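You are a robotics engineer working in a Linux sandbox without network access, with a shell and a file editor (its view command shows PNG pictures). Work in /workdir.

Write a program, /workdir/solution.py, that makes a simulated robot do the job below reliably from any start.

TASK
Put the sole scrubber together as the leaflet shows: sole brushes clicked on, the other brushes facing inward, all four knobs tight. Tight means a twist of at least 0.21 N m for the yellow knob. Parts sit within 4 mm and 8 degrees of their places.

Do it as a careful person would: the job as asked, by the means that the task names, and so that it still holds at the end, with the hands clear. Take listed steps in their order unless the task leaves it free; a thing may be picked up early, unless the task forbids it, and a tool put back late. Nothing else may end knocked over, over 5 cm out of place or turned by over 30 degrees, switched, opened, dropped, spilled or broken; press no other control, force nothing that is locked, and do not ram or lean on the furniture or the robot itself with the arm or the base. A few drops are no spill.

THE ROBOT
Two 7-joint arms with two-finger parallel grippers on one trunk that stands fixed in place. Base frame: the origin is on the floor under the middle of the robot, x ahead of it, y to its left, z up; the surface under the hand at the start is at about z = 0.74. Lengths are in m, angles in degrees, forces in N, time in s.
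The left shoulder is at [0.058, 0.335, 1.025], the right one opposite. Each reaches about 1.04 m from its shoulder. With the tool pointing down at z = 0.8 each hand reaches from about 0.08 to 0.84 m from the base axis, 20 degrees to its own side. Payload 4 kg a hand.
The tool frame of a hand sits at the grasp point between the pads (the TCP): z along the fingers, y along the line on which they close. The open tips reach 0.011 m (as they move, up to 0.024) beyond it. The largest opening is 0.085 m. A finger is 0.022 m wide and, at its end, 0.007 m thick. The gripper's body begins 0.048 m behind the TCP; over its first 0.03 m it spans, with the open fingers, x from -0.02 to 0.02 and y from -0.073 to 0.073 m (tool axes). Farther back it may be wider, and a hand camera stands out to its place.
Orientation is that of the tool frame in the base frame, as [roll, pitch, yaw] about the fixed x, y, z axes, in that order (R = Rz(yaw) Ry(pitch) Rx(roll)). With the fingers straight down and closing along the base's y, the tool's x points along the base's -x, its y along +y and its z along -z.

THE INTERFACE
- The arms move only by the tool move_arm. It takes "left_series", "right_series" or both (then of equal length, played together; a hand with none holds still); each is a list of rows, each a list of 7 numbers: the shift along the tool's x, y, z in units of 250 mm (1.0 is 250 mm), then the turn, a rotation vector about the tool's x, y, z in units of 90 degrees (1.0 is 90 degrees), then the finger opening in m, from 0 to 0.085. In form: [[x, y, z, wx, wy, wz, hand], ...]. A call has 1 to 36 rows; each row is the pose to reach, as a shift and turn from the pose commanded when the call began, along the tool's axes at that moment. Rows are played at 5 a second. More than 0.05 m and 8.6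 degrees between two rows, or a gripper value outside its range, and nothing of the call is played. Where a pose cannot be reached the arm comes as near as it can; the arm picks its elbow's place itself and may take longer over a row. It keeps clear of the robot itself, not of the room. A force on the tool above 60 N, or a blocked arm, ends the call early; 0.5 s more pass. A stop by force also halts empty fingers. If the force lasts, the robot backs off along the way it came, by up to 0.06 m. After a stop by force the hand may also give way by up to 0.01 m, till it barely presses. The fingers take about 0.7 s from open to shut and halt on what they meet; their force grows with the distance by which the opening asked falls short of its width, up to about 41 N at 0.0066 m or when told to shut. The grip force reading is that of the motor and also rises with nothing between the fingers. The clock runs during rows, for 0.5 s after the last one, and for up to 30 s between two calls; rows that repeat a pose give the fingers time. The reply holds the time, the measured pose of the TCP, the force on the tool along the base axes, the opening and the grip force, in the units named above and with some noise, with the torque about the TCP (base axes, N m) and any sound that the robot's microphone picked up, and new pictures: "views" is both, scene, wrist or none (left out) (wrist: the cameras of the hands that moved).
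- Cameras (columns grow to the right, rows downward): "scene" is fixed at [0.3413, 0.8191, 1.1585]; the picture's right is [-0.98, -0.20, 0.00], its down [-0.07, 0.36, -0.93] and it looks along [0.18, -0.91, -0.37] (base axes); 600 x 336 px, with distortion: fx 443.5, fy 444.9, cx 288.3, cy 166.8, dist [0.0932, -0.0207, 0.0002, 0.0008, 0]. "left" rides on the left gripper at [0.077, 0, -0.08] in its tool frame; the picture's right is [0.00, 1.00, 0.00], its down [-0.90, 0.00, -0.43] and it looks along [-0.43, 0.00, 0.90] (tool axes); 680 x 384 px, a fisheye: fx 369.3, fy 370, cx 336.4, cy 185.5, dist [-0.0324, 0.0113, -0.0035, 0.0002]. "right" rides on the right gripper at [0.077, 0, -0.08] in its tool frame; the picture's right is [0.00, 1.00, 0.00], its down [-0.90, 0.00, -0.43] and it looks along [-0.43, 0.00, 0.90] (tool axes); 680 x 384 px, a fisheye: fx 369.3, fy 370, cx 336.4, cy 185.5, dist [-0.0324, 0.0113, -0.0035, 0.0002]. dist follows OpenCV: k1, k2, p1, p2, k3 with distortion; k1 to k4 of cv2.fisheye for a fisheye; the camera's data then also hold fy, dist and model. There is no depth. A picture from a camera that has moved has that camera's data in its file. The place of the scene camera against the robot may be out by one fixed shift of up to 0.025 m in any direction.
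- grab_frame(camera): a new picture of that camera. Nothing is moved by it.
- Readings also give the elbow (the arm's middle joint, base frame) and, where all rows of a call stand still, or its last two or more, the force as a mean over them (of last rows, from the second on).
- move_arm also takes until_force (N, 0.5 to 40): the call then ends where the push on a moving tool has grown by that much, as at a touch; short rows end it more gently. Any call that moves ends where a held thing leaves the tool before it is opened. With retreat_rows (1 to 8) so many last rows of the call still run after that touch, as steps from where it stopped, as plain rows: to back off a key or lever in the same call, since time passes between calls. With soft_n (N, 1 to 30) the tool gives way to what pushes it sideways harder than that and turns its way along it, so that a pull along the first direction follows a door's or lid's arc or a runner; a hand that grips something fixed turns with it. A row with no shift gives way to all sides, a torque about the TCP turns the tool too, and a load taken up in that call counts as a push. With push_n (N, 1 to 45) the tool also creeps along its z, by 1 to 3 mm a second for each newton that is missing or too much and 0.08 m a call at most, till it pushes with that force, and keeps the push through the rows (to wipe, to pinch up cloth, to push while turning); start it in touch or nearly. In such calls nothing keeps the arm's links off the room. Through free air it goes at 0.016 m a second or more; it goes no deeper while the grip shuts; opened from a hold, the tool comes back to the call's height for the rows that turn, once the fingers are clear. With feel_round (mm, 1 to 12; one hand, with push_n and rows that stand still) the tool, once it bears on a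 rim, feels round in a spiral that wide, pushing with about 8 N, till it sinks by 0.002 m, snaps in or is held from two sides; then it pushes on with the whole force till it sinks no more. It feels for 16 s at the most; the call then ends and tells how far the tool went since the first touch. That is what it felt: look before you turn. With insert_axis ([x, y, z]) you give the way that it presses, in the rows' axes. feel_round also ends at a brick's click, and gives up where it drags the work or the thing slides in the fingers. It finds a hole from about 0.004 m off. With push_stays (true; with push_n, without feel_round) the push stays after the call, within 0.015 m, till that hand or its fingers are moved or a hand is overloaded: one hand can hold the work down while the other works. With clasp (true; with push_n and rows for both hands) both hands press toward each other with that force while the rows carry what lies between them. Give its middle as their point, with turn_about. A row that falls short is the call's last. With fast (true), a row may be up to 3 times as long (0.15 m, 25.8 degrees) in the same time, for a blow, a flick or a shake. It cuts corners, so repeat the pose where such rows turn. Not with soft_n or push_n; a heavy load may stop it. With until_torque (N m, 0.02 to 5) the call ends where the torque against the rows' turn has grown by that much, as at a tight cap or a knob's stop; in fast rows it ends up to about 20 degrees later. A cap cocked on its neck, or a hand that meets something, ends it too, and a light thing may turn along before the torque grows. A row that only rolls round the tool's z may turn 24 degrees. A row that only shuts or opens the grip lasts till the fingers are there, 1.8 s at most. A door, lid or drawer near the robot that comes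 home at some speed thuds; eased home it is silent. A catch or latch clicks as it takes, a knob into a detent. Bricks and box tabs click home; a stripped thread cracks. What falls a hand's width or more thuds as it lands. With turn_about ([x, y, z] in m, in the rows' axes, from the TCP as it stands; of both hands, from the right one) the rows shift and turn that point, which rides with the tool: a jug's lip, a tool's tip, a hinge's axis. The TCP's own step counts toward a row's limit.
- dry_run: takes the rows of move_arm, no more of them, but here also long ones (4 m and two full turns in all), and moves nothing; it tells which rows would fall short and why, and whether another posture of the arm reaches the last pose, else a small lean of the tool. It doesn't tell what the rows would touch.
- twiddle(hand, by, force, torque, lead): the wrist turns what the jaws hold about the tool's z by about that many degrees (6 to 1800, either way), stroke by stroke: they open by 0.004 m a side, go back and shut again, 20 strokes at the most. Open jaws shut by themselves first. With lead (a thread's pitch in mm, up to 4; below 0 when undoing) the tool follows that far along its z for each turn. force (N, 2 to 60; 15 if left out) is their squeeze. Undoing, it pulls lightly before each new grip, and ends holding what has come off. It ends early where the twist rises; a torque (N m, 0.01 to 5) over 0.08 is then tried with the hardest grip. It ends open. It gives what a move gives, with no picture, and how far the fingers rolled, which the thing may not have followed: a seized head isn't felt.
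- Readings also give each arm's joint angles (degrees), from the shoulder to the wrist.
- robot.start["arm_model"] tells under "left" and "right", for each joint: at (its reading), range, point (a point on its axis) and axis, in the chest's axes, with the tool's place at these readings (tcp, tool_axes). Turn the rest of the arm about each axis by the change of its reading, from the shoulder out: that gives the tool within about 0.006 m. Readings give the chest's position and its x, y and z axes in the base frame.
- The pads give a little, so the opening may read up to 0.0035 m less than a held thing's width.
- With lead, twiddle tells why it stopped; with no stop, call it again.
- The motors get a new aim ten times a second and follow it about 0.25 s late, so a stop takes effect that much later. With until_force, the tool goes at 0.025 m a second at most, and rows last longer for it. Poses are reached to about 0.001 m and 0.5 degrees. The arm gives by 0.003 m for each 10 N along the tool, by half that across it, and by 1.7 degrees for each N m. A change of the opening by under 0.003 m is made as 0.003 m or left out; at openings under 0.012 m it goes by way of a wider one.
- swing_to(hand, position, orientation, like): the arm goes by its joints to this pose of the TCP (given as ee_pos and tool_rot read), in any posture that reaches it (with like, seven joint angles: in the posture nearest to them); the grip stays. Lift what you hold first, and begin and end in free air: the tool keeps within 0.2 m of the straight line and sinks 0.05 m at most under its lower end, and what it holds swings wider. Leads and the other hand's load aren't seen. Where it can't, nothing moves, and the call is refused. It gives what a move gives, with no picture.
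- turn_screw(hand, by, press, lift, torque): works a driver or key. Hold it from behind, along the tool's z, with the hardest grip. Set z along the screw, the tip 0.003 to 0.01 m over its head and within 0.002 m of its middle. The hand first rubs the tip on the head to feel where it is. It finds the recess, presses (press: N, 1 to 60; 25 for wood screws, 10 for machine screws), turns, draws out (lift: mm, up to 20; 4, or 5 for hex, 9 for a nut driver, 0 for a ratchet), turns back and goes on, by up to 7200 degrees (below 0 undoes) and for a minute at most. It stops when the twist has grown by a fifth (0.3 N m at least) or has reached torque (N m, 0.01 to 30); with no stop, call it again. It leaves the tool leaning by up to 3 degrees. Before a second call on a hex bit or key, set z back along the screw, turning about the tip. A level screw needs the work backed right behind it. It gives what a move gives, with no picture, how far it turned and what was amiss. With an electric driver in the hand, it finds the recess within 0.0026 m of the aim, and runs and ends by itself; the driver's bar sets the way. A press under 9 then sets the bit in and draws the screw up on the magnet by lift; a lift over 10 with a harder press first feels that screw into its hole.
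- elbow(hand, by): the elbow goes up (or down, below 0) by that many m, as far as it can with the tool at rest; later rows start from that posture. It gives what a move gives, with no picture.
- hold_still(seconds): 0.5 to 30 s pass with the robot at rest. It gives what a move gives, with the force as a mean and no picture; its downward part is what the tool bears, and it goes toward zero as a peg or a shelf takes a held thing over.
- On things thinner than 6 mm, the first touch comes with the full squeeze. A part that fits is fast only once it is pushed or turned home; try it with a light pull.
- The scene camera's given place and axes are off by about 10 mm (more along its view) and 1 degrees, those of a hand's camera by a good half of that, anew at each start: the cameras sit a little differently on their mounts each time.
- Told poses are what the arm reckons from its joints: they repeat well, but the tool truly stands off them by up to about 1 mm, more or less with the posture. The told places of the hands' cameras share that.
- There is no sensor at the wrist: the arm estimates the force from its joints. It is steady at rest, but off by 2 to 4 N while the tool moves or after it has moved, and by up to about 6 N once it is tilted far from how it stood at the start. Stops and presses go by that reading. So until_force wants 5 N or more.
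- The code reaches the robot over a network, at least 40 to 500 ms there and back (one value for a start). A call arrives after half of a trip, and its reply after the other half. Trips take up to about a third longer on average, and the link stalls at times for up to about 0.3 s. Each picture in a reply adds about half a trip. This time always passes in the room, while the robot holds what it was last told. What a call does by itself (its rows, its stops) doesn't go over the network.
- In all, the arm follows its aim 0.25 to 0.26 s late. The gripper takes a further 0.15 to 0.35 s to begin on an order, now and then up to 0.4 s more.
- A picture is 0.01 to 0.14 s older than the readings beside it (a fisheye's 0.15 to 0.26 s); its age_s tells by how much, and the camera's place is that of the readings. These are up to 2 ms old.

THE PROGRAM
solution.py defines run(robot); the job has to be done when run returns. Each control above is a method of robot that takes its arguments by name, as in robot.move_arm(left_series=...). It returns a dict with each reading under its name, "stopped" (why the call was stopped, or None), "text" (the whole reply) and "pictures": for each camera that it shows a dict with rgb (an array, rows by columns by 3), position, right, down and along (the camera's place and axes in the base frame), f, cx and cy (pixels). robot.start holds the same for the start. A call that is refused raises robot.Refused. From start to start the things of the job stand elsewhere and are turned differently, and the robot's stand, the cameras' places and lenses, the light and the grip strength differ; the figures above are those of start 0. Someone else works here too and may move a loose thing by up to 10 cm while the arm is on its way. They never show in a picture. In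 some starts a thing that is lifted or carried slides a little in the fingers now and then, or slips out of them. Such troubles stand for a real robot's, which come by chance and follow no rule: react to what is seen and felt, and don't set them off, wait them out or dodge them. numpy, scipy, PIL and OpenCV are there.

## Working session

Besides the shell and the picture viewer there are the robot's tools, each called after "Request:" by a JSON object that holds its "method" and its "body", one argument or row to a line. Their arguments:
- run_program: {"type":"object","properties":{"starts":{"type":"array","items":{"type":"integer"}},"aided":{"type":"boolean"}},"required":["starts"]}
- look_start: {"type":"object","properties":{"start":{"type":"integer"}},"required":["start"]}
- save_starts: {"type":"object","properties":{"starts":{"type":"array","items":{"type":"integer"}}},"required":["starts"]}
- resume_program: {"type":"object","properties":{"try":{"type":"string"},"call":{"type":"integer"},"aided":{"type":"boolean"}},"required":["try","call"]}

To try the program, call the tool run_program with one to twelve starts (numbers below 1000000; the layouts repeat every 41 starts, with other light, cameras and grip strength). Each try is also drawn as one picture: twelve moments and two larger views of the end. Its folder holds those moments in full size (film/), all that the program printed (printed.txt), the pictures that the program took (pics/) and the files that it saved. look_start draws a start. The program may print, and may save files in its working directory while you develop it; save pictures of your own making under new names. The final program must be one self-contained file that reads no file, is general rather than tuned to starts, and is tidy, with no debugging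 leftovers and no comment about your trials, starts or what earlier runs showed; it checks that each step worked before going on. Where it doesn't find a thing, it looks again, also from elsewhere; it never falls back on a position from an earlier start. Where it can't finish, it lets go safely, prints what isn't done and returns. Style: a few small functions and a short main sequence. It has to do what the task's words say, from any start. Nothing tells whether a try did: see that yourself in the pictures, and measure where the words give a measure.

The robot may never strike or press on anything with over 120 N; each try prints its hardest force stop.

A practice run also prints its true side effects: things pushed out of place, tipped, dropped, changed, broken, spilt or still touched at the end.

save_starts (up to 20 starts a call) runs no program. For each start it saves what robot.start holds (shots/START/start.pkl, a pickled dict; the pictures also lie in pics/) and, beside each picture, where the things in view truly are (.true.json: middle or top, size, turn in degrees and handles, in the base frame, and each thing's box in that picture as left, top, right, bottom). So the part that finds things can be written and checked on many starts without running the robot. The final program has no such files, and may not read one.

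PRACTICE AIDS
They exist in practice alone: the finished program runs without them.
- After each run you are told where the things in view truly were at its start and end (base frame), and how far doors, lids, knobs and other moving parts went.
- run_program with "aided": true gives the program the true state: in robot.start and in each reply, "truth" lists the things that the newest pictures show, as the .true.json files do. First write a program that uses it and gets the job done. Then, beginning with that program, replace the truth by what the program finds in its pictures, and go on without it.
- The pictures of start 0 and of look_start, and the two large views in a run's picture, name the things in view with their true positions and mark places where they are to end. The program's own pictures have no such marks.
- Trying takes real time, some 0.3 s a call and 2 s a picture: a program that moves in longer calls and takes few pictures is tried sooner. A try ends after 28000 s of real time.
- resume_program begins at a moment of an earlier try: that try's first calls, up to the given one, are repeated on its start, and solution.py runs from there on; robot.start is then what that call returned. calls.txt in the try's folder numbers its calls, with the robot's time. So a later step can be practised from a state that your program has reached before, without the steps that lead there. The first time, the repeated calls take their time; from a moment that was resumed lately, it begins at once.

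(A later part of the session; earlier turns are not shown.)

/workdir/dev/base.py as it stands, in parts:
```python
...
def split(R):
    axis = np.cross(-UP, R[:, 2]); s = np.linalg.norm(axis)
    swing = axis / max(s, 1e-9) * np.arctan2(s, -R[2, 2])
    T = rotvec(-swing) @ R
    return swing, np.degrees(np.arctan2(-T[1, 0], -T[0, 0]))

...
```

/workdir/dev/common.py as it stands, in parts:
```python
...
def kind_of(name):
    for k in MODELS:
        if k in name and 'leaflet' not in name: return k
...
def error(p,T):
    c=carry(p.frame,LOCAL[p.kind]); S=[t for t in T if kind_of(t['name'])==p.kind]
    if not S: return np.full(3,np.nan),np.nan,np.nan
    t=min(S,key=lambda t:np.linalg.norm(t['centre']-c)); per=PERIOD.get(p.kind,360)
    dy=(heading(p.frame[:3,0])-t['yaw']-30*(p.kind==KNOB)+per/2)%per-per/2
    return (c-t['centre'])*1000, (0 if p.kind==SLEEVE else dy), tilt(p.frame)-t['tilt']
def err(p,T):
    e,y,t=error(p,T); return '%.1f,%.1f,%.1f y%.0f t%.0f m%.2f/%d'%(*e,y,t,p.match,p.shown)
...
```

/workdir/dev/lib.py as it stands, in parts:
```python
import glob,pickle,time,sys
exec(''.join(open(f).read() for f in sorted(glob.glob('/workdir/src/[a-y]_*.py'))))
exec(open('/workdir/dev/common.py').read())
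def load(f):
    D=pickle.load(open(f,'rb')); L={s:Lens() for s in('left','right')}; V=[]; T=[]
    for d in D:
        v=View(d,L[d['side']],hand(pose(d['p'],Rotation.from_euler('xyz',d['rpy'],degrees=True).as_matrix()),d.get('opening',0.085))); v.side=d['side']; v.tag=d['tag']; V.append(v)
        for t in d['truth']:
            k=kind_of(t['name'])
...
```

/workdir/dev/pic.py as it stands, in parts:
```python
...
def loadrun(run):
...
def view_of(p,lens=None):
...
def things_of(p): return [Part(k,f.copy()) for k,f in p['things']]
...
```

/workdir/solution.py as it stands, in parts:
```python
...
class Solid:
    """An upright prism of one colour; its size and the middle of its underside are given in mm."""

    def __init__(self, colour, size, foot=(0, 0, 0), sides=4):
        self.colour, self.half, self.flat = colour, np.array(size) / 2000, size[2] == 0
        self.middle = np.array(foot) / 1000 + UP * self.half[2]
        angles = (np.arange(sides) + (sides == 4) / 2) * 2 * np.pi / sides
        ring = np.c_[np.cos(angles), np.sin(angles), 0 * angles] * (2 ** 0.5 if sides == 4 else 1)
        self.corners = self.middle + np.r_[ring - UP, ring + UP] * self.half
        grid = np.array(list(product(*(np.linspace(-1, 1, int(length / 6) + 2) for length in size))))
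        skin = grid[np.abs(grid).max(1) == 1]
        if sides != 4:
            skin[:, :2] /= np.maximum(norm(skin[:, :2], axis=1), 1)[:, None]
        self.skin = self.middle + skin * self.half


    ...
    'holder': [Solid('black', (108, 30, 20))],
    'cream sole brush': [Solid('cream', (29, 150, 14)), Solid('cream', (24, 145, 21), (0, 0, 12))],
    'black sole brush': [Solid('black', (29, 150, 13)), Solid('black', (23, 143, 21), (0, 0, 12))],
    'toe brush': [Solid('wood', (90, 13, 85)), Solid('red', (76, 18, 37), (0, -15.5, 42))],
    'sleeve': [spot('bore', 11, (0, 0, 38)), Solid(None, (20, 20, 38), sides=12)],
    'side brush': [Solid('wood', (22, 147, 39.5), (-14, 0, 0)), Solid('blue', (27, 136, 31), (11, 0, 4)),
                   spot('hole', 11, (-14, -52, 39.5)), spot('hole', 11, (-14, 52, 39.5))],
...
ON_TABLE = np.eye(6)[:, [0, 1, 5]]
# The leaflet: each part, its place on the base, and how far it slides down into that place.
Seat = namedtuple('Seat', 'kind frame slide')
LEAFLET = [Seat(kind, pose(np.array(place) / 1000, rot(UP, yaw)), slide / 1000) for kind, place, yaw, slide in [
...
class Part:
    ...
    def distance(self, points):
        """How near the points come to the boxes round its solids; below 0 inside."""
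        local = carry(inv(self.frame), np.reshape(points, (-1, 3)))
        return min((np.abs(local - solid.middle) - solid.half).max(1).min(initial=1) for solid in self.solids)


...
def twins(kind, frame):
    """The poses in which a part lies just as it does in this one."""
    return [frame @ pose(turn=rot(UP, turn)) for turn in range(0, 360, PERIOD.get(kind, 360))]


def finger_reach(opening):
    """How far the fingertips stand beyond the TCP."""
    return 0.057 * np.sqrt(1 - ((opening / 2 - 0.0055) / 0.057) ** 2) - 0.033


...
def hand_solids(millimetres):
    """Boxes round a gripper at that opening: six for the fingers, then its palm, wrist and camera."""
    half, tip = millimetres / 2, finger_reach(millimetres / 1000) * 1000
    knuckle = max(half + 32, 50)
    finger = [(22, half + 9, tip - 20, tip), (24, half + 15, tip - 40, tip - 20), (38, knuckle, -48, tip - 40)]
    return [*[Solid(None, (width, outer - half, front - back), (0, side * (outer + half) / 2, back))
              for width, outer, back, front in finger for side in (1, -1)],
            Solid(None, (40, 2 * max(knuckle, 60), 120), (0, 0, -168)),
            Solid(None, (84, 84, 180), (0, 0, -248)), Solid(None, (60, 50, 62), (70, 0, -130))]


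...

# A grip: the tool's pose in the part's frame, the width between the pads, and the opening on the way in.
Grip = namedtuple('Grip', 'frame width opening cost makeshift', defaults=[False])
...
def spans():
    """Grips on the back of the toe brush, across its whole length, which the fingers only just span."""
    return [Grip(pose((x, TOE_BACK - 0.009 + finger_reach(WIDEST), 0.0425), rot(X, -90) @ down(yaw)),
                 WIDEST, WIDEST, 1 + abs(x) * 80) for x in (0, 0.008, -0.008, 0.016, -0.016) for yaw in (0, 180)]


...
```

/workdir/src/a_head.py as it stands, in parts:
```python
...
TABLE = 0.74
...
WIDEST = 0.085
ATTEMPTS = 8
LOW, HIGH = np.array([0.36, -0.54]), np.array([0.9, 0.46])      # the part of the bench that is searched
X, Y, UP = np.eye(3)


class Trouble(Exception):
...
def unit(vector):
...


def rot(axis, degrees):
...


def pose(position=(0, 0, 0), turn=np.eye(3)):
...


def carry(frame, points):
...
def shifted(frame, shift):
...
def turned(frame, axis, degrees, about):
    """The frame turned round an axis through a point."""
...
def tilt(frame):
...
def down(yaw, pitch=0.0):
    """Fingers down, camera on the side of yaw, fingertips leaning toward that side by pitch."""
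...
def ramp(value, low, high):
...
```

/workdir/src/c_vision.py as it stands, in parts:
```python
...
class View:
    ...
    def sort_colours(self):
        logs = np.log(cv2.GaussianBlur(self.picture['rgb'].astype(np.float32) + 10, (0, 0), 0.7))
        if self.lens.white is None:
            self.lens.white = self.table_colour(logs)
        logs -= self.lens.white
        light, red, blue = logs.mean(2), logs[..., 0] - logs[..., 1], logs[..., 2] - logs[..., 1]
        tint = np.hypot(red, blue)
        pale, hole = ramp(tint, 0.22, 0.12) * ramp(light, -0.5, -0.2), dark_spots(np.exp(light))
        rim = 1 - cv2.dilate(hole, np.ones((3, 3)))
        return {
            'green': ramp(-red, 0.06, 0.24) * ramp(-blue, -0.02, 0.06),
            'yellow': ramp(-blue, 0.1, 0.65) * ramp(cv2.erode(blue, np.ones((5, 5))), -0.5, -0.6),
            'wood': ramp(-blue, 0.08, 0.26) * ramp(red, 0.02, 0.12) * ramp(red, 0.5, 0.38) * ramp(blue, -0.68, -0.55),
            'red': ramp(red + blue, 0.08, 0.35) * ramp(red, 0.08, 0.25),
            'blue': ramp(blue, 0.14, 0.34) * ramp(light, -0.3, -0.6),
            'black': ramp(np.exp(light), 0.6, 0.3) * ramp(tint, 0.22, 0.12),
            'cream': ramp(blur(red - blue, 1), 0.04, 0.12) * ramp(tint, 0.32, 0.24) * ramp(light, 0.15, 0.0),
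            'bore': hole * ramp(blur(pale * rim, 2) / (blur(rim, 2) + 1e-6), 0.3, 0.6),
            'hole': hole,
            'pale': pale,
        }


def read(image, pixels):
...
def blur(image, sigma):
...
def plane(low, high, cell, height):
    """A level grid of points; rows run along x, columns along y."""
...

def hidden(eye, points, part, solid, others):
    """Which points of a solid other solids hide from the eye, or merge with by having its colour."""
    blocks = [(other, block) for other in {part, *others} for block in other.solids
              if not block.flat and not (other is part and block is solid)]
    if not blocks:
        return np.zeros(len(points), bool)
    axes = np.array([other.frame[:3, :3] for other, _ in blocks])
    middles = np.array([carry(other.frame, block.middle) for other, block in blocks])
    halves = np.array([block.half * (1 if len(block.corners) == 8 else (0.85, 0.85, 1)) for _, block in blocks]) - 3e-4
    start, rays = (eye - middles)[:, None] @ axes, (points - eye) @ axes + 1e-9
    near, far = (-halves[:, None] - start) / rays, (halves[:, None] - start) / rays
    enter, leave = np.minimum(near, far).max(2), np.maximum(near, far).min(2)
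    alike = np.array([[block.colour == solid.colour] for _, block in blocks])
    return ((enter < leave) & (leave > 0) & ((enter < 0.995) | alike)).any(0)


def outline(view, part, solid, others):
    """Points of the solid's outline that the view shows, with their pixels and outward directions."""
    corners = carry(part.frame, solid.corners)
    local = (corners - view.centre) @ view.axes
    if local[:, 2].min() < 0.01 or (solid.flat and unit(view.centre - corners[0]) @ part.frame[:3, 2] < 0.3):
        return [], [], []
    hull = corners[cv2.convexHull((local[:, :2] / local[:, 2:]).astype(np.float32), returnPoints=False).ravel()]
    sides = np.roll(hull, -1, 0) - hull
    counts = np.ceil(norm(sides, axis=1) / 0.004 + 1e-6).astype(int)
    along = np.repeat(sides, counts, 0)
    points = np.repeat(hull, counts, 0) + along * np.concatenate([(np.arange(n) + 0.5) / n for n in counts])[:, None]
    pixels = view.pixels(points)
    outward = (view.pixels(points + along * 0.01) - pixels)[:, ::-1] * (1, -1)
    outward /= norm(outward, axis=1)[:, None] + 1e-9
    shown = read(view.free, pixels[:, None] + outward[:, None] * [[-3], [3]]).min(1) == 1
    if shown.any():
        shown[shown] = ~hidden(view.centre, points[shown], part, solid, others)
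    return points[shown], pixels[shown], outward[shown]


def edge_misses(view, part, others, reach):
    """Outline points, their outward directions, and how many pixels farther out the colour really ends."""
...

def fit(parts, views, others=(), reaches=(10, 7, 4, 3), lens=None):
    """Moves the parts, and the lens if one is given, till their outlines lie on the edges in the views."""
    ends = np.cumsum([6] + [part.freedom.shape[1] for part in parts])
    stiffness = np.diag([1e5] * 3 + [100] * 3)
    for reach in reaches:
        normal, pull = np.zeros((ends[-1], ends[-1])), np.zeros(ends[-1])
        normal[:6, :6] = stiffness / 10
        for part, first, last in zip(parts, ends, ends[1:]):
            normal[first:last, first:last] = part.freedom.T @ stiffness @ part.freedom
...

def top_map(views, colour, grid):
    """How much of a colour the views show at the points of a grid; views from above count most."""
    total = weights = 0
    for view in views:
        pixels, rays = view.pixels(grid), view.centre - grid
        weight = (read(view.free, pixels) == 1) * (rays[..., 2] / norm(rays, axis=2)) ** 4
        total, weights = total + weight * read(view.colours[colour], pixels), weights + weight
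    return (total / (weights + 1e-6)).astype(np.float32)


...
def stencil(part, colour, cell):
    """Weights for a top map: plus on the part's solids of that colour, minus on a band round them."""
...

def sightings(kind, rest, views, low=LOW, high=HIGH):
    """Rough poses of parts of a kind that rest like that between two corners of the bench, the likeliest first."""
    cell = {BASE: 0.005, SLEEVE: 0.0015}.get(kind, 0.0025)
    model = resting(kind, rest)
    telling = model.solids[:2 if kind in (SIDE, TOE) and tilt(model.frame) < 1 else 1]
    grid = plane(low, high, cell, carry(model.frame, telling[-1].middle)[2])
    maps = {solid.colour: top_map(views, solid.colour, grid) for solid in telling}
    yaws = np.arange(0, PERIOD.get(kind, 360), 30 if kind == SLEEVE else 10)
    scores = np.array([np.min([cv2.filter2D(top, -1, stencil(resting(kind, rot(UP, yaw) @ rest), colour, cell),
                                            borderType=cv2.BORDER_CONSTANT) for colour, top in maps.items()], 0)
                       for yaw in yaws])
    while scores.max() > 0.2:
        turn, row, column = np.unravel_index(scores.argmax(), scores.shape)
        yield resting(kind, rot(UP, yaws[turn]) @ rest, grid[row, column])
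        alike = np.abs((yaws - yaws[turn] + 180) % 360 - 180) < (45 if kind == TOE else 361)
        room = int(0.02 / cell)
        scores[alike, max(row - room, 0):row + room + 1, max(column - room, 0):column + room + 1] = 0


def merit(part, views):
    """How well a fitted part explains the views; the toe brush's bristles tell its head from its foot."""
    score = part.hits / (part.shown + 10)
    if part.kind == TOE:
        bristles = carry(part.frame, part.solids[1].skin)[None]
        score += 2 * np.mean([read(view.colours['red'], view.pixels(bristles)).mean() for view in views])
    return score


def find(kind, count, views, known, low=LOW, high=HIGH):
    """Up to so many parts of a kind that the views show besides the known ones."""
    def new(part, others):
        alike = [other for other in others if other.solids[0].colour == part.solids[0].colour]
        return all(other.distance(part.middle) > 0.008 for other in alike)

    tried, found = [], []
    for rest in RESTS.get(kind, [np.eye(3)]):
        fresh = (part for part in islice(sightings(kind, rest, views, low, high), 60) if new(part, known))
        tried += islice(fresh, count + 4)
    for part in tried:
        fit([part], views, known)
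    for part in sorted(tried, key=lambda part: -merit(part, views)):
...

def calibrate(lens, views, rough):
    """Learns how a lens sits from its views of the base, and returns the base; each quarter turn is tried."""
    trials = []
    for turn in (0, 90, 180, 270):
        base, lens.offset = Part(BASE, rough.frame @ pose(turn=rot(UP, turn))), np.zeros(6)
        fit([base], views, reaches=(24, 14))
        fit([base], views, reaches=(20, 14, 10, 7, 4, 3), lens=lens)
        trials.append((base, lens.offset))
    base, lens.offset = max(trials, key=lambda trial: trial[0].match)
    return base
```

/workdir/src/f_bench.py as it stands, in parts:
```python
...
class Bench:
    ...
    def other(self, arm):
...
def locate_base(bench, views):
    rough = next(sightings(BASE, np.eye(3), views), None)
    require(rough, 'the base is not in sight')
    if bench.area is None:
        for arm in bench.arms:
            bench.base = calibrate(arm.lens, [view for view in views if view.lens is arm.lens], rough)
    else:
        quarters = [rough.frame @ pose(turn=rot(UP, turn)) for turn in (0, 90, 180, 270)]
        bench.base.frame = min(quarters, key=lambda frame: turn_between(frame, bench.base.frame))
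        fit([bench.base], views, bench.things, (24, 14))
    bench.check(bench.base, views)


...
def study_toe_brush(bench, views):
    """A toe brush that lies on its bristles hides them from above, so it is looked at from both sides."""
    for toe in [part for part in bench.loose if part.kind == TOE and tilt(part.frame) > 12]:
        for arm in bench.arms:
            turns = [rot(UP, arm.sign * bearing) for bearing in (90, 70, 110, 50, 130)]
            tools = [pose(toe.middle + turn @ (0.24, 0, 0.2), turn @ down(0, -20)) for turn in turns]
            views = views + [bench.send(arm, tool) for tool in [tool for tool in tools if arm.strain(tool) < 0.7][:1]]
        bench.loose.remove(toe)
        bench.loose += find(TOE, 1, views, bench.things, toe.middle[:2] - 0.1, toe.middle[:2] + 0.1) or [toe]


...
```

View /workdir/dev/a.png

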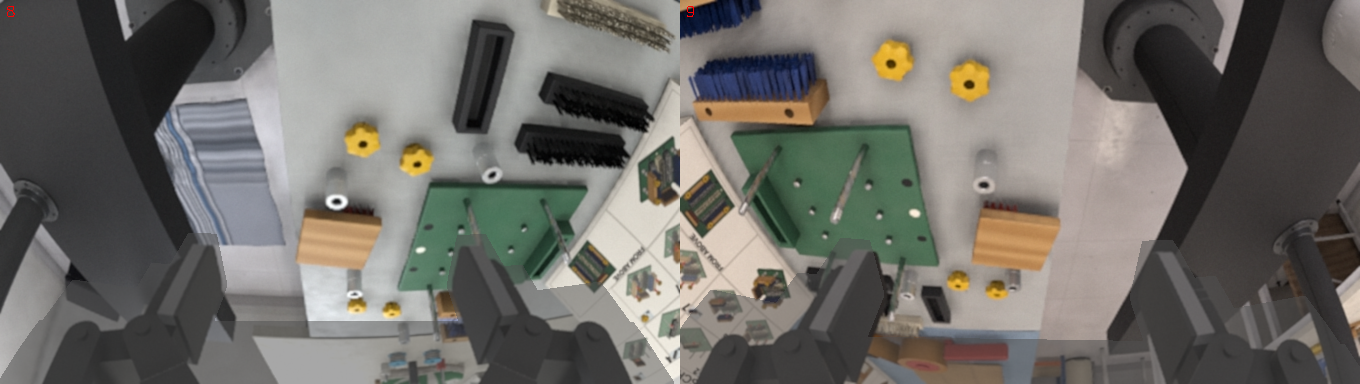

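```bash
cd /workdir && cp -r src dev/src_v1 && cat > src/b_parts.py <<'EOF'
# ---------------------------------------------------------------- the parts

class Solid:
    """An upright prism of one colour; its size and the middle of its underside are given in mm."""

    def __init__(self, colour, size, foot=(0, 0, 0), sides=4, facing=0):
        self.colour, self.half, self.facing = colour, np.array(size) / 2000, facing
        self.middle = np.array(foot) / 1000 + UP * self.half[2]
        angles = (np.arange(sides) + (sides == 4) / 2) * 2 * np.pi / sides
        ring = np.c_[np.cos(angles), np.sin(angles), 0 * angles] * (2 ** 0.5 if sides == 4 else 1)
        self.corners = self.middle + np.r_[ring - UP, ring + UP] * self.half
        grid = np.array(list(product(*(np.linspace(-1, 1, int(length / 6) + 2) for length in size))))
        skin = grid[np.abs(grid).max(1) == 1]
        if sides != 4:
            skin[:, :2] /= np.maximum(norm(skin[:, :2], axis=1), 1)[:, None]
        self.skin = self.middle + skin * self.half


def spot(colour, diameter, place):
    """A round patch on the top of a part or, at height 0, on its underside."""
    return Solid(colour, (diameter, diameter, 0), place, 12, 1 if place[2] else -1)


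POSTS = [(x, y) for y in (40, -64) for x in (-94.5, 94.5)]
STUDS = [(0, 33), (0, -57)]
MODELS = {
    'base': [Solid('green', (224, 220, 13)), Solid('green', (111, 26, 39), (0, 93, 0)),
             spot('hole', 12, (-47, -98, 13.5)), spot('hole', 12, (47, -98, 13.5)), spot('pale', 14, (0, -98, 13.5)),
             *[Solid(None, (8, 8, 104), (x, y, 0)) for x, y in POSTS]],
    'holder': [Solid('black', (108, 30, 20))],
    'cream sole brush': [Solid('cream', (29, 150, 14)), Solid('cream', (24, 145, 21), (0, 0, 12))],
    'black sole brush': [Solid('black', (29, 150, 13)), Solid('black', (23, 143, 21), (0, 0, 12))],
    'toe brush': [Solid('wood', (90, 13, 85)), Solid('red', (76, 18, 37), (0, -15.5, 42))],
    'sleeve': [spot('bore', 11, (0, 0, 38)), Solid(None, (20, 20, 38), sides=12)],
    'side brush': [Solid('wood', (22, 147, 39.5), (-14, 0, 0)), Solid('blue', (27, 136, 31), (11, 0, 4)),
                   *[spot('hole', 11, (-14, y, z)) for y in (-52, 52) for z in (0, 39.5)]],
    'knob': [Solid('yellow', (33, 33, 12), (0, 0, 7), 6), Solid('yellow', (21, 21, 7), sides=12),
             spot('hole', 9, (0, 0, 19)), spot('hole', 9, (0, 0, 0))],
}
BASE, HOLDER, CREAM, BLACK, TOE, SLEEVE, SIDE, KNOB = MODELS
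FALLEN_SLEEVE = [Solid('shine', (16, 16, 38), sides=12), MODELS[SLEEVE][1]]
PERIOD = {HOLDER: 180, CREAM: 180, BLACK: 180, SLEEVE: 30, KNOB: 60}      # a turn that leaves it looking the same

# The leaflet: each part, its place on the base, and how far it slides down into that place.
Seat = namedtuple('Seat', 'kind frame slide')
LEAFLET = [Seat(kind, pose(np.array(place) / 1000, rot(UP, yaw)), slide / 1000) for kind, place, yaw, slide in [
    (CREAM, (0, -12, 14), 0, 7),
    *[(BLACK, (x, -12, 14), 0, 7) for x in (47, -47)],
    (TOE, (0, 93, 18), 0, 22),
    *[(SLEEVE, (x, y, 14), 0, 90) for x, y in POSTS],
    *[(SIDE, (x, -12, 53), yaw, 51) for x, yaw in ((80.5, 180), (-80.5, 0))],
    *[(KNOB, (x, y, 100), 0, 4) for x, y in POSTS]]]


class Part:
    """A thing of a kind at a pose, and how many points of its outline were shown and hit when it was last seen."""

    def __init__(self, kind, frame, shape=None):
        self.kind, self.frame, self.shape = kind, frame, shape or MODELS[kind]
        self.hits = self.shown = 0

    @property
    def solids(self):
        return FALLEN_SLEEVE if self.kind == SLEEVE and self.frame[2, 2] < 0.7 else self.shape

    @property
    def match(self):
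        return self.hits / max(self.shown, 1)

    @property
    def corners(self):
        return carry(self.frame, np.vstack([solid.corners for solid in self.solids]))

    @property
    def skin(self):
        return carry(self.frame, np.vstack([solid.skin for solid in self.solids if not solid.facing]))

    @property
    def middle(self):
        corners = self.corners
        return (corners.min(0) + corners.max(0)) / 2

    def distance(self, points):
        """How near the points come to the boxes round its solids; below 0 inside."""
        local = carry(inv(self.frame), np.reshape(points, (-1, 3)))
        return min((np.abs(local - solid.middle) - solid.half).max(1).min(initial=1) for solid in self.solids)


def resting(kind, turn, place=(0, 0)):
    """A part turned like that, on the table (a toe brush only stands in its holder) with its middle over place."""
    part = Part(kind, pose(turn=turn))
    floor = TABLE + 0.0035 * (kind == TOE and tilt(part.frame) < 1)
    part.frame[:3, 3] = *(place[:2] - part.middle[:2]), floor - part.corners[:, 2].min()
    return part


def twins(kind, frame):
    """The poses in which a part lies just as it does in this one."""
    return [frame @ pose(turn=rot(UP, turn)) for turn in range(0, 360, PERIOD.get(kind, 360))]


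def finger_reach(opening):
    """How far the fingertips stand beyond the TCP."""
    return 0.057 * np.sqrt(1 - ((opening / 2 - 0.0055) / 0.057) ** 2) - 0.033


@lru_cache(maxsize=None)
def hand_solids(millimetres):
    """Boxes round a gripper at that opening: six for the fingers, then its palm, wrist and camera."""
    half, tip = millimetres / 2, finger_reach(millimetres / 1000) * 1000
    knuckle = max(half + 32, 50)
    finger = [(22, half + 9, tip - 20, tip), (24, half + 15, tip - 40, tip - 20), (38, knuckle, -48, tip - 40)]
    return [*[Solid(None, (width, outer - half, front - back), (0, side * (outer + half) / 2, back))
              for width, outer, back, front in finger for side in (1, -1)],
            Solid(None, (40, 2 * max(knuckle, 60), 120), (0, 0, -168)),
            Solid(None, (84, 84, 180), (0, 0, -248)), Solid(None, (60, 50, 62), (70, 0, -130))]


def hand(tool, opening):
    return Part('hand', tool, hand_solids(round(opening * 1000)))


# ---------------------------------------------------------------- rests and grips

# A way to lie on the table, upright first: the part's turn, the solids that show from above, and how to pinch it:
# the hand's yaw, the width between the pads, how high the fingertips end, and where, from the part's middle (mm).
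Rest = namedtuple('Rest', 'turn telling yaw width lowest places', defaults=[(0,), 0, 0, 0, ()])
UPRIGHT, ENDS = np.eye(3), [(0, 48), (0, -48)]
RESTS = {
    BASE: [Rest(UPRIGHT)],
    HOLDER: [Rest(UPRIGHT)],
    CREAM: [Rest(UPRIGHT, (0,), 90, 28, 3, [(0, 0), (0, 12), (0, -12)]),
            Rest(rot(Y, 90), (0, 1), 90, 35, 3, ENDS), Rest(rot(Y, 180), (0,), 90, 28, 12, ENDS)],
    TOE: [Rest(UPRIGHT, (0, 1), 0, 32, 58, [(x, 0) for x in (0, 20, -20, 31, -31)]),
          Rest(rot(X, 90)), Rest(rot(X, 67)), Rest(rot(X, -90), (0, 1), 0, 37, 15, [(22, 18), (-22, 18)])],
    SLEEVE: [Rest(UPRIGHT, (0,), 0, 20, 21, [(0, 0)]), Rest(rot(Y, 90), (0,), 0, 20, 1.5, [(0, 0)])],
    SIDE: [Rest(UPRIGHT, (0, 1), 90, 50, 12, [(0, 0), (0, 15), (0, -15)]),
           Rest(rot(Y, 90), (0,), 90, 40, 18, ENDS), Rest(rot(Y, -90), (1,), 90, 40, 6, ENDS)],
    KNOB: [Rest(UPRIGHT, (0,), 90, 31, 4, [(0, 0)]), Rest(rot(Y, 63), (0, 1), 0, 31, 2, [(2, 0)]),
           Rest(rot(Y, 90), (0, 1), 0, 31, 4, [(3, 0)]), Rest(rot(X, 90), (0, 1), 90, 31, 2, [(0, -3)]),
           Rest(rot(Y, 180), (0,), 90, 31, 1.5, [(0, 0)])],
}
RESTS[BLACK] = RESTS[CREAM]
TOE_BACK = 0.007      # from the middle of the toe brush's plate to its back

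# A grip: the tool's pose in the part's frame, the width between the pads, the opening on the way in, a cost, and what
# it is good for: to 'mount' the part, to 'pass' it to the other hand, or only to 'move' it.
Grip = namedtuple('Grip', 'frame width opening cost use')


@lru_cache(maxsize=None)
def pinches(kind, number=0):
    """Grips from above on a part in one of its rests, straight down or leaning round the line of closing."""
    rest, small = RESTS[kind][number], kind in (KNOB, SLEEVE)
    model, width, grips = resting(kind, rest.turn), rest.width / 1000, []
    use, room = ('move' if small else 'pass', 0.014) if number else ('mount', 0.01)
    pitches = (0, 20, -20, 40, -40, 50, -50) if number else (0, 10, -10, 20, -20, 30, -30, 42, -42)
    for pitch, place, flip in product(pitches, rest.places, (0, 180)):
        turn = down(rest.yaw + flip, pitch)
        pad = np.array([*place, rest.lowest + np.abs(turn[2]) @ (11, 0, 10)]) / 1000 + UP * TABLE
        tool = pose(pad - turn[:, 2] * (finger_reach(width) - 0.01), turn)
        if Part('hand', tool, hand_solids(rest.width)[6:]).distance(model.skin) > 0.004:
            frame = inv(model.frame) @ tool
            cost = (180 - tilt(frame)) / 10 if use == 'move' else abs(pitch) / 30 + 0.3 * any(place)
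            grips.append(Grip(frame, width, width + room, cost, use))
    return grips


@lru_cache(maxsize=None)
def makeshifts(kind):
    """Pinches for moving an upright brush that is far off or hemmed in: askew, high up or near an end."""
    grips = []
    for grip, roll in product(pinches(kind)[:2], (10, -10, 20, -20)):
        slope = np.sin(np.radians(abs(roll)))
        frame = shifted(grip.frame @ turned(np.eye(4), X, roll, UP * 0.012), UP * slope * 0.025)
        grips.append(Grip(frame, grip.width + slope * 0.008, grip.opening + slope * 0.03, 2 + abs(roll) / 10, 'move'))
    for grip, (along, up) in product(pinches(kind)[::3] if kind != TOE else [], ((0, 0.014), (0.04, 0), (-0.04, 0))):
        grips.append(grip._replace(frame=shifted(grip.frame, (0, along, up)), cost=grip.cost + 2, use='move'))
    return grips


@lru_cache(maxsize=None)
def spans():
    """Grips on the back of the toe brush, across its whole length, which the fingers only just span."""
    return [Grip(pose((x, TOE_BACK - 0.009 + finger_reach(WIDEST), 0.0425), rot(X, -90) @ down(yaw)),
                 WIDEST, WIDEST, 1 + abs(x) * 80, 'pass') for x in (0, 0.008, -0.008, 0.016, -0.016) for yaw in (0, 180)]


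def grips_on(part):
    """The grips of the rest that the part's pose is nearest to."""
    number = int(np.argmax([rest.turn[2] @ part.frame[2, :3] for rest in RESTS[part.kind]]))
    if part.kind in (KNOB, SLEEVE):
        return pinches(part.kind, number)
    if part.kind == TOE and number in (1, 2):
        return spans() + makeshifts(TOE)
    return pinches(part.kind, number) if number else pinches(part.kind) + makeshifts(part.kind)


EOF
python3 - <<'EOF'
import re
p='/workdir/src/c_vision.py'; s=open(p).read()
s=s.replace("""        rim = 1 - cv2.dilate(hole, np.ones((3, 3)))
""","""        rim = 1 - cv2.dilate(hole, np.ones((3, 3)))
        ground = cv2.morphologyEx(blur(light, 1), cv2.MORPH_OPEN, cv2.getStructuringElement(cv2.MORPH_ELLIPSE, (45, 45)))
""")
s=s.replace("""            'hole': hole,
""","""            'shine': ramp(light - ground, 0.08, 0.28) * ramp(light, -0.15, 0.05) * ramp(tint, 0.16, 0.1),
            'rough': ramp(blur(np.abs(light - blur(light, 1.5)), 1.5), 0.015, 0.045),
            'hole': hole,
""")
s=s.replace('''def hidden(eye, points, part, solid, others):
    """Which points of a solid other solids hide from the eye, or merge with by having its colour."""
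    blocks = [(other, block) for other in {part, *others} for block in other.solids
              if not block.flat and not (other is part and block is solid)]
''','''def hidden(eye, points, part, solid, others):
    """Which points of a solid other solids hide from the eye, or merge with by having its colour."""
    blocks = [(other, block) for other in {part, *others} for block in other.solids
              if not block.facing and not (other is part and (block is solid or not block.colour))]
''')
s=s.replace("(solid.flat and unit(view.centre - corners[0]) @ part.frame[:3, 2] < 0.3)","(solid.facing and unit(view.centre - corners[0]) @ part.frame[:3, 2] * solid.facing < 0.3)")
a=s.index('def fit('); b=s.index('def top_map')
s=s[:a]+'''def fit(parts, views, others=(), reaches=(10, 7, 4, 3), lens=None, freedom=ON_TABLE):
    """Moves the parts, and the lens if one is given, till their outlines lie on the edges in the views."""
    ends = 6 + freedom.shape[1] * np.arange(len(parts) + 1)
    stiffness = np.diag([1e5] * 3 + [100] * 3)
    for reach in reaches:
        normal, pull = np.zeros((ends[-1], ends[-1])), np.zeros(ends[-1])
        normal[:6, :6] = stiffness / 10
        for part, first, last in zip(parts, ends, ends[1:]):
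            normal[first:last, first:last] = freedom.T @ stiffness @ freedom
            middle, part.hits, part.shown = part.middle, 0, 0
            for view in views:
                points, outward, misses = edge_misses(view, part, others, reach)
                part.hits += np.sum(np.abs(misses) < max(2, 0.4 / norm(view.centre - middle)))
                part.shown += len(misses)
                points, outward, misses = (column[np.isfinite(misses)] for column in (points, outward, misses))
                nudged = view.pixels(points + np.eye(3)[:, None] * 1e-4) - view.pixels(points)
                slope = (nudged * outward).sum(2).T / 1e-4
                rows = np.zeros((len(points), ends[-1]))
                rows[:, first:last] = np.c_[slope, np.cross(points - middle, slope)] @ freedom
                if lens:
                    rows[:, :6] = -np.c_[slope @ view.told, np.cross(points - view.centre, slope) @ view.axes]
                weighted = rows.T / (1 + (misses / (reach / 3)) ** 2)
                normal += weighted @ rows
                pull += weighted @ misses
        step = np.linalg.solve(normal, pull)
        for part, first, last in zip(parts, ends, ends[1:]):
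            twist = freedom @ step[first:last]
            part.frame = shifted(turned(part.frame, twist[3:], np.degrees(norm(twist[3:])), part.middle), twist[:3])
        if lens:
            lens.offset = lens.offset + step[:6]


'''+s[b:]
a=s.index('def sightings('); b=s.index('def calibrate')
s=s[:a]+'''def sightings(kind, rest, views, low=LOW, high=HIGH):
    """Rough poses of parts of a kind that rest like that between two corners of the bench, the likeliest first."""
    cell = {BASE: 0.005, SLEEVE: 0.0015}.get(kind, 0.0025)
    model = resting(kind, rest.turn)
    telling = [model.solids[number] for number in rest.telling]
    grid = plane(low, high, cell, carry(model.frame, telling[-1].middle)[2])
    maps = {solid.colour: top_map(views, solid.colour, grid) for solid in telling}
    period = PERIOD.get(kind, 360) if abs(rest.turn[2, 2]) > 0.99 else 180 if kind == SLEEVE else 360
    yaws = np.arange(0, period, 30 if period == 30 else 10)
    scores = np.array([np.min([cv2.filter2D(top, -1, stencil(resting(kind, rot(UP, yaw) @ rest.turn), colour, cell),
                                            borderType=cv2.BORDER_CONSTANT) for colour, top in maps.items()], 0)
                       for yaw in yaws])
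    while scores.max() > 0.15:
        turn, row, column = np.unravel_index(scores.argmax(), scores.shape)
        yield resting(kind, rot(UP, yaws[turn]) @ rest.turn, grid[row, column])
        alike = np.abs((yaws - yaws[turn] + 180) % 360 - 180) < (55 if period == 360 else 361)
        room = int(0.02 / cell)
        scores[alike, max(row - room, 0):row + room + 1, max(column - room, 0):column + room + 1] = 0


def redness(toe, views):
    """How red the views are where the toe brush's bristles should show; that tells its head from its foot."""
    bristles, seen = carry(toe.frame, toe.solids[1].skin), [np.zeros(20)]
    for view in views:
        pixels = view.pixels(bristles)[None]
        shown = (read(view.free, pixels)[0] == 1) & ~hidden(view.centre, bristles, toe, toe.solids[1], [])
        seen.append(read(view.colours['red'], pixels)[0, shown])
    return np.concatenate(seen).mean()


def grain(sole, views):
    """From -1 to 1, how far the views are rough on a sole brush's bristles and smooth on its plate."""
    scores = []
    for solid, sign in zip(sole.solids, (-1, 1)):
        spine = carry(sole.frame, solid.middle + Y * np.linspace(-0.06, 0.06, 25)[:, None])
        if spine[12, 2] > sole.middle[2] - 0.004:
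            scores.append(sign * (2 * top_map(views, 'rough', spine[None] + UP * 0.008).mean() - 1))
    return np.mean(scores)


def merit(part, views):
    """How well a fitted part explains the views."""
    extra = redness(part, views) if part.kind == TOE else 0.2 * grain(part, views) if part.kind in (CREAM, BLACK) else 0
    return part.hits / (part.shown + 10) + extra


def propped(part, views, known):
    """The part refitted as leaning or lying on something if that explains the views clearly better, else as it is."""
    free = Part(part.kind, part.frame)
    fit([free], views, known, (20, 14, 10, 7, 4, 3, 3), freedom=np.eye(6))
    moved = free.middle[2] - part.middle[2] > 0.004 or free.frame[2, :3] @ part.frame[2, :3] < np.cos(np.radians(7))
    possible = free.corners[:, 2].min() > TABLE - 0.005
    return free if moved and possible and merit(free, views) > merit(part, views) + 0.06 else part


def find(kind, count, views, known, low=LOW, high=HIGH, guesses=()):
    """Up to so many parts of a kind that the views show besides the known ones."""
    def new(part, others):
        alike = [other for other in others if MODELS[other.kind][0].colour == MODELS[kind][0].colour]
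        return all(other.distance(part.middle) > 0.004 for other in alike)

    tried, found = list(guesses), []
    for rest in RESTS[kind] if count else []:
        fresh = (part for part in islice(sightings(kind, rest, views, low, high), 80) if new(part, known))
        tried += islice(fresh, count + 4 if abs(rest.turn[2, 2]) > 0.99 else 4 * count + 3)
    for part in tried:
        fit([part], views, known)
    while len(found) < count:
        tried = sorted((part for part in tried if new(part, known + found)), key=lambda part: -merit(part, views))
        if tried and (tried[0].match < 0.85 or kind == TOE):
            tried = sorted((propped(part, views, known + found) for part in tried[:5]), key=lambda part: -merit(part, views)) + tried[5:]
        if not tried or tried[0].match < 0.55 or tried[0].shown <= 8:
            break
        found.append(tried.pop(0))
    return found


'''+s[b:]
open(p,'w').write(s)
p='/workdir/src/a_head.py'; s=open(p).read()
s=s.replace("LOW, HIGH = np.array([0.36, -0.54]), np.array([0.9, 0.46])","LOW, HIGH = np.array([0.32, -0.54]), np.array([0.92, 0.54])")
s=s.replace("X, Y, UP = np.eye(3)\n","X, Y, UP = np.eye(3)\nON_TABLE = np.eye(6)[:, [0, 1, 5]]      # of three shifts and three turns, those that leave a thing on the table\n")
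open(p,'w').write(s)
p='/workdir/src/f_bench.py'; s=open(p).read()
s=s.replace("sightings(BASE, np.eye(3), views)","sightings(BASE, RESTS[BASE][0], views)")
open(p,'w').write(s)
EOF
cat > dev/t13.py <<'EOF'
# t13.py RUN:first:last ... (pictures of a run)  or data/sN.pkl : finds everything, compares with the truth
exec(open('/workdir/dev/pic.py').read().split("if __name__")[0])
COUNT={SIDE:2,TOE:1,KNOB:4,BLACK:2,CREAM:1,SLEEVE:4}
def scene(a):
    if a.startswith('data'):
        V,L,T=load(a); V=[v for v in V if v.tag=='survey']
        rough=next(sightings(BASE,RESTS[BASE][0],V))
        for side in L: b=calibrate(L[side],[v for v in V if v.side==side],rough)
        return V,T,[b]
    run,i,j=a.split(':'); P=loadrun(run); last=P[-1]; off={p['side']:p for p in P}; P=P[int(i):int(j) if j else None]
    for p in P: p['offset']=off[p['side']]['offset']
    V=[view_of(p) for p in P]; T=[]
    for p in P[::-1]:
        for t in p['truth'] or []:
            k=kind_of(t['name'])
            if k and t['centre'][2]>.7 and not any(o['kind']==k and norm(np.array(o['centre'])-t['centre'])<.012 for o in T): T.append(dict(t,kind=k))
    known=[p for p in things_of(P[-1] if P[-1]['things'] else last) if p.kind in (BASE,HOLDER) or (p.frame[2,3]>.751 and tilt(p.frame)<3)]
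    return V,T,known
if __name__=='__main__':
  only=[a[1:] for a in sys.argv[1:] if a[0]=='+']
  for a in sys.argv[1:]:
    if a[0]=='+': continue
    V,T,known=scene(a); o=[]; t0=time.time()
    for k in COUNT:
        if only and not any(w in k for w in only): continue
        n=COUNT[k]-sum(p.kind==k for p in known); F=find(k,n,V,known); known+=F
        if len(F)<n: o.append('MISSING %s (%d in truth)'%(k,sum(t['kind']==k for t in T)))
        for p in F:
            e,y,t=error(p,T); bad=norm(e)>3.5 or abs(t)>8 or (k in(TOE,) and abs(y)>8)
            if bad or tilt(p.frame)>1 or p.match<.7: o.append('%s%s t%.0f: %s M%.2f'%('BAD ' if bad else '',k,tilt(p.frame),err(p,T),merit(p,V)))
    print(a,'%.0fs'%(time.time()-t0),*['\n    '+x for x in o],flush=True)
EOF
timeout 570 python3 dev/t13.py 027_start2:-16:-8 027_start8:-16:-8 027_start12:-16:-8 027_start16:-16:-8 027_start2:0:10
```

```text
027_start2:-16:-8 25s 
    BAD side brush t89: -2.3,2.1,7.9 y-11 t-1 m0.73/390 M0.71 
    toe brush t70: -1.9,0.0,-0.3 y0 t3 m0.93/574 M1.51 
    MISSING knob (3 in truth) 
    knob t90: -1.6,-0.0,2.5 y3 t0 m0.84/238 M0.81 
    black sole brush t10: -1.9,0.3,-0.1 y0 t-2 m0.85/719 M1.03 
    BAD cream sole brush t70: -2.5,1.5,3.4 y-3 t-26 m0.78/352 M0.95 
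    BAD sleeve t74: -1.1,-2.7,7.7 y0 t-16 m0.92/221 M0.88 
    BAD sleeve t111: -1.9,1.1,10.6 y0 t21 m0.79/328 M0.76
027_start8:-16:-8 17s 
    MISSING side brush (2 in truth) 
    MISSING toe brush (1 in truth) 
    knob t90: 1.8,-0.7,0.3 y-28 t0 m0.84/314 M0.81 
    BAD black sole brush t90: 2.5,-0.7,-6.5 y11 t-18 m0.70/528 M0.79 
    BAD cream sole brush t0: 3.4,1.8,0.0 y1 t0 m0.71/194 M0.83 
    sleeve t90: 1.0,-0.3,0.0 y0 t0 m0.89/229 M0.85 
    BAD sleeve t93: 392.1,13.3,-3.2 y0 t93 m0.57/264 M0.55
027_start12:-16:-8 18s 
    side brush t90: 0.1,-0.9,-0.5 y58 t0 m0.81/521 M0.80 
    MISSING toe brush (1 in truth) 
    MISSING knob (3 in truth) 
    knob t180: 1.0,-0.2,-1.0 y-0 t0 m1.00/60 M0.86 
    BAD knob t17: -0.9,0.0,4.0 y-5 t17 m0.87/218 M0.83 
    BAD black sole brush t99: 0.5,-2.2,-3.6 y1 t3 m0.83/459 M0.94 
    cream sole brush t0: -3.4,-0.8,0.0 y-0 t0 m0.67/196 M0.69 
    BAD sleeve t90: 419.0,-123.8,-9.0 y0 t90 m0.60/220 M0.57 
    BAD sleeve t90: 424.0,-72.7,-9.0 y0 t90 m0.58/177 M0.55
027_start16:-16:-8 23s 
    toe brush t90: 0.1,0.6,-1.5 y1 t0 m0.97/248 M1.49 
    MISSING knob (4 in truth) 
    knob t180: 0.6,1.3,-1.0 y3 t0 m0.79/224 M0.76 
    BAD black sole brush t101: 2.4,0.7,-3.6 y3 t5 m0.93/737 M1.09 
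    cream sole brush t102: 0.6,-0.3,1.1 y-1 t6 m0.78/365 M0.91 
    sleeve t90: -1.6,-2.3,0.0 y0 t0 m0.82/220 M0.78 
    BAD sleeve t90: 368.5,142.5,-9.0 y0 t90 m1.00/15 M0.60
027_start2:0:10 28s 
    toe brush t90: -1.8,0.3,-1.5 y-0 t0 m0.75/781 M0.97
```

```bash
cd /workdir && cat > dev/t14.py <<'EOF'
exec(open('/workdir/dev/t13.py').read().split("if __name__")[0])
col,h=sys.argv[1],float(sys.argv[2]); ims=[]
for a in sys.argv[3:]:
    V,T,known=scene(a); g=plane(LOW,HIGH,.0015,TABLE+h); m=top_map(V,col,g)
    im=cv2.cvtColor((m*255).astype(np.uint8),cv2.COLOR_GRAY2BGR)
    for t in T:
        c=(np.array(t['centre'][:2])-LOW)/.0015; cv2.circle(im,(int(c[1]),int(c[0])),18,(0,0,255) if t['kind']==SLEEVE else (255,100,0),1)
    ims.append(im[::-1,::-1])
while len(ims)%2: ims.append(ims[0]*0)
cv2.imwrite('dev/a.png',np.vstack([np.hstack(ims[i:i+2]) for i in range(0,len(ims),2)]))
EOF
python3 dev/t14.py shine .012 027_start2:-16:-8 027_start8:-16:-8 027_start12:-16:-8 027_start16:-16:-8
```

```text
Traceback (most recent call last):
  File "/workdir/dev/t14.py", line 1, in <module>
    exec(open('/workdir/dev/t13.py').read().split("if __name__")[0])
    ~~~~^^^^^^^^^^^^^^^^^^^^^^^^^^^^^^^^^^^^^^^^^^^^^^^^^^^^^^^^^^^^
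  File "<string>", line 2
    exec(open('/workdir/dev/pic.py').read().split("
                                                  ^
SyntaxError: unterminated string literal (detected at line 2)
```

View /workdir/dev/a.png

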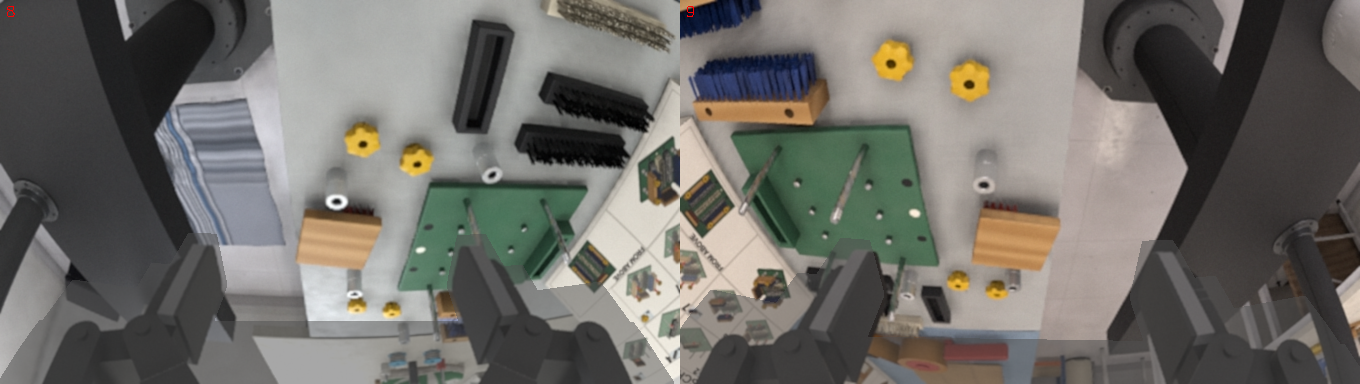

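```bash
cd /workdir && python3 - <<'EOF'
s=open('dev/pic.py').read().split("if __name__")[0]
t=open('dev/t13.py').read(); head,main=t.split("if __name__=='__main__':\n")
open('dev/off.py','w').write(s+'\n'.join(head.split('\n')[2:]))
open('dev/t13.py','w').write("exec(open('/workdir/dev/off.py').read())\nif 1:\n"+main)
t=open('dev/t14.py').read().split('\n'); t[0]="exec(open('/workdir/dev/off.py').read())"; open('dev/t14.py','w').write('\n'.join(t))
EOF
python3 dev/t14.py shine .012 027_start2:-16:-8 027_start8:-16:-8 027_start12:-16:-8 027_start16:-16:-8
```

```text
(no output)
```

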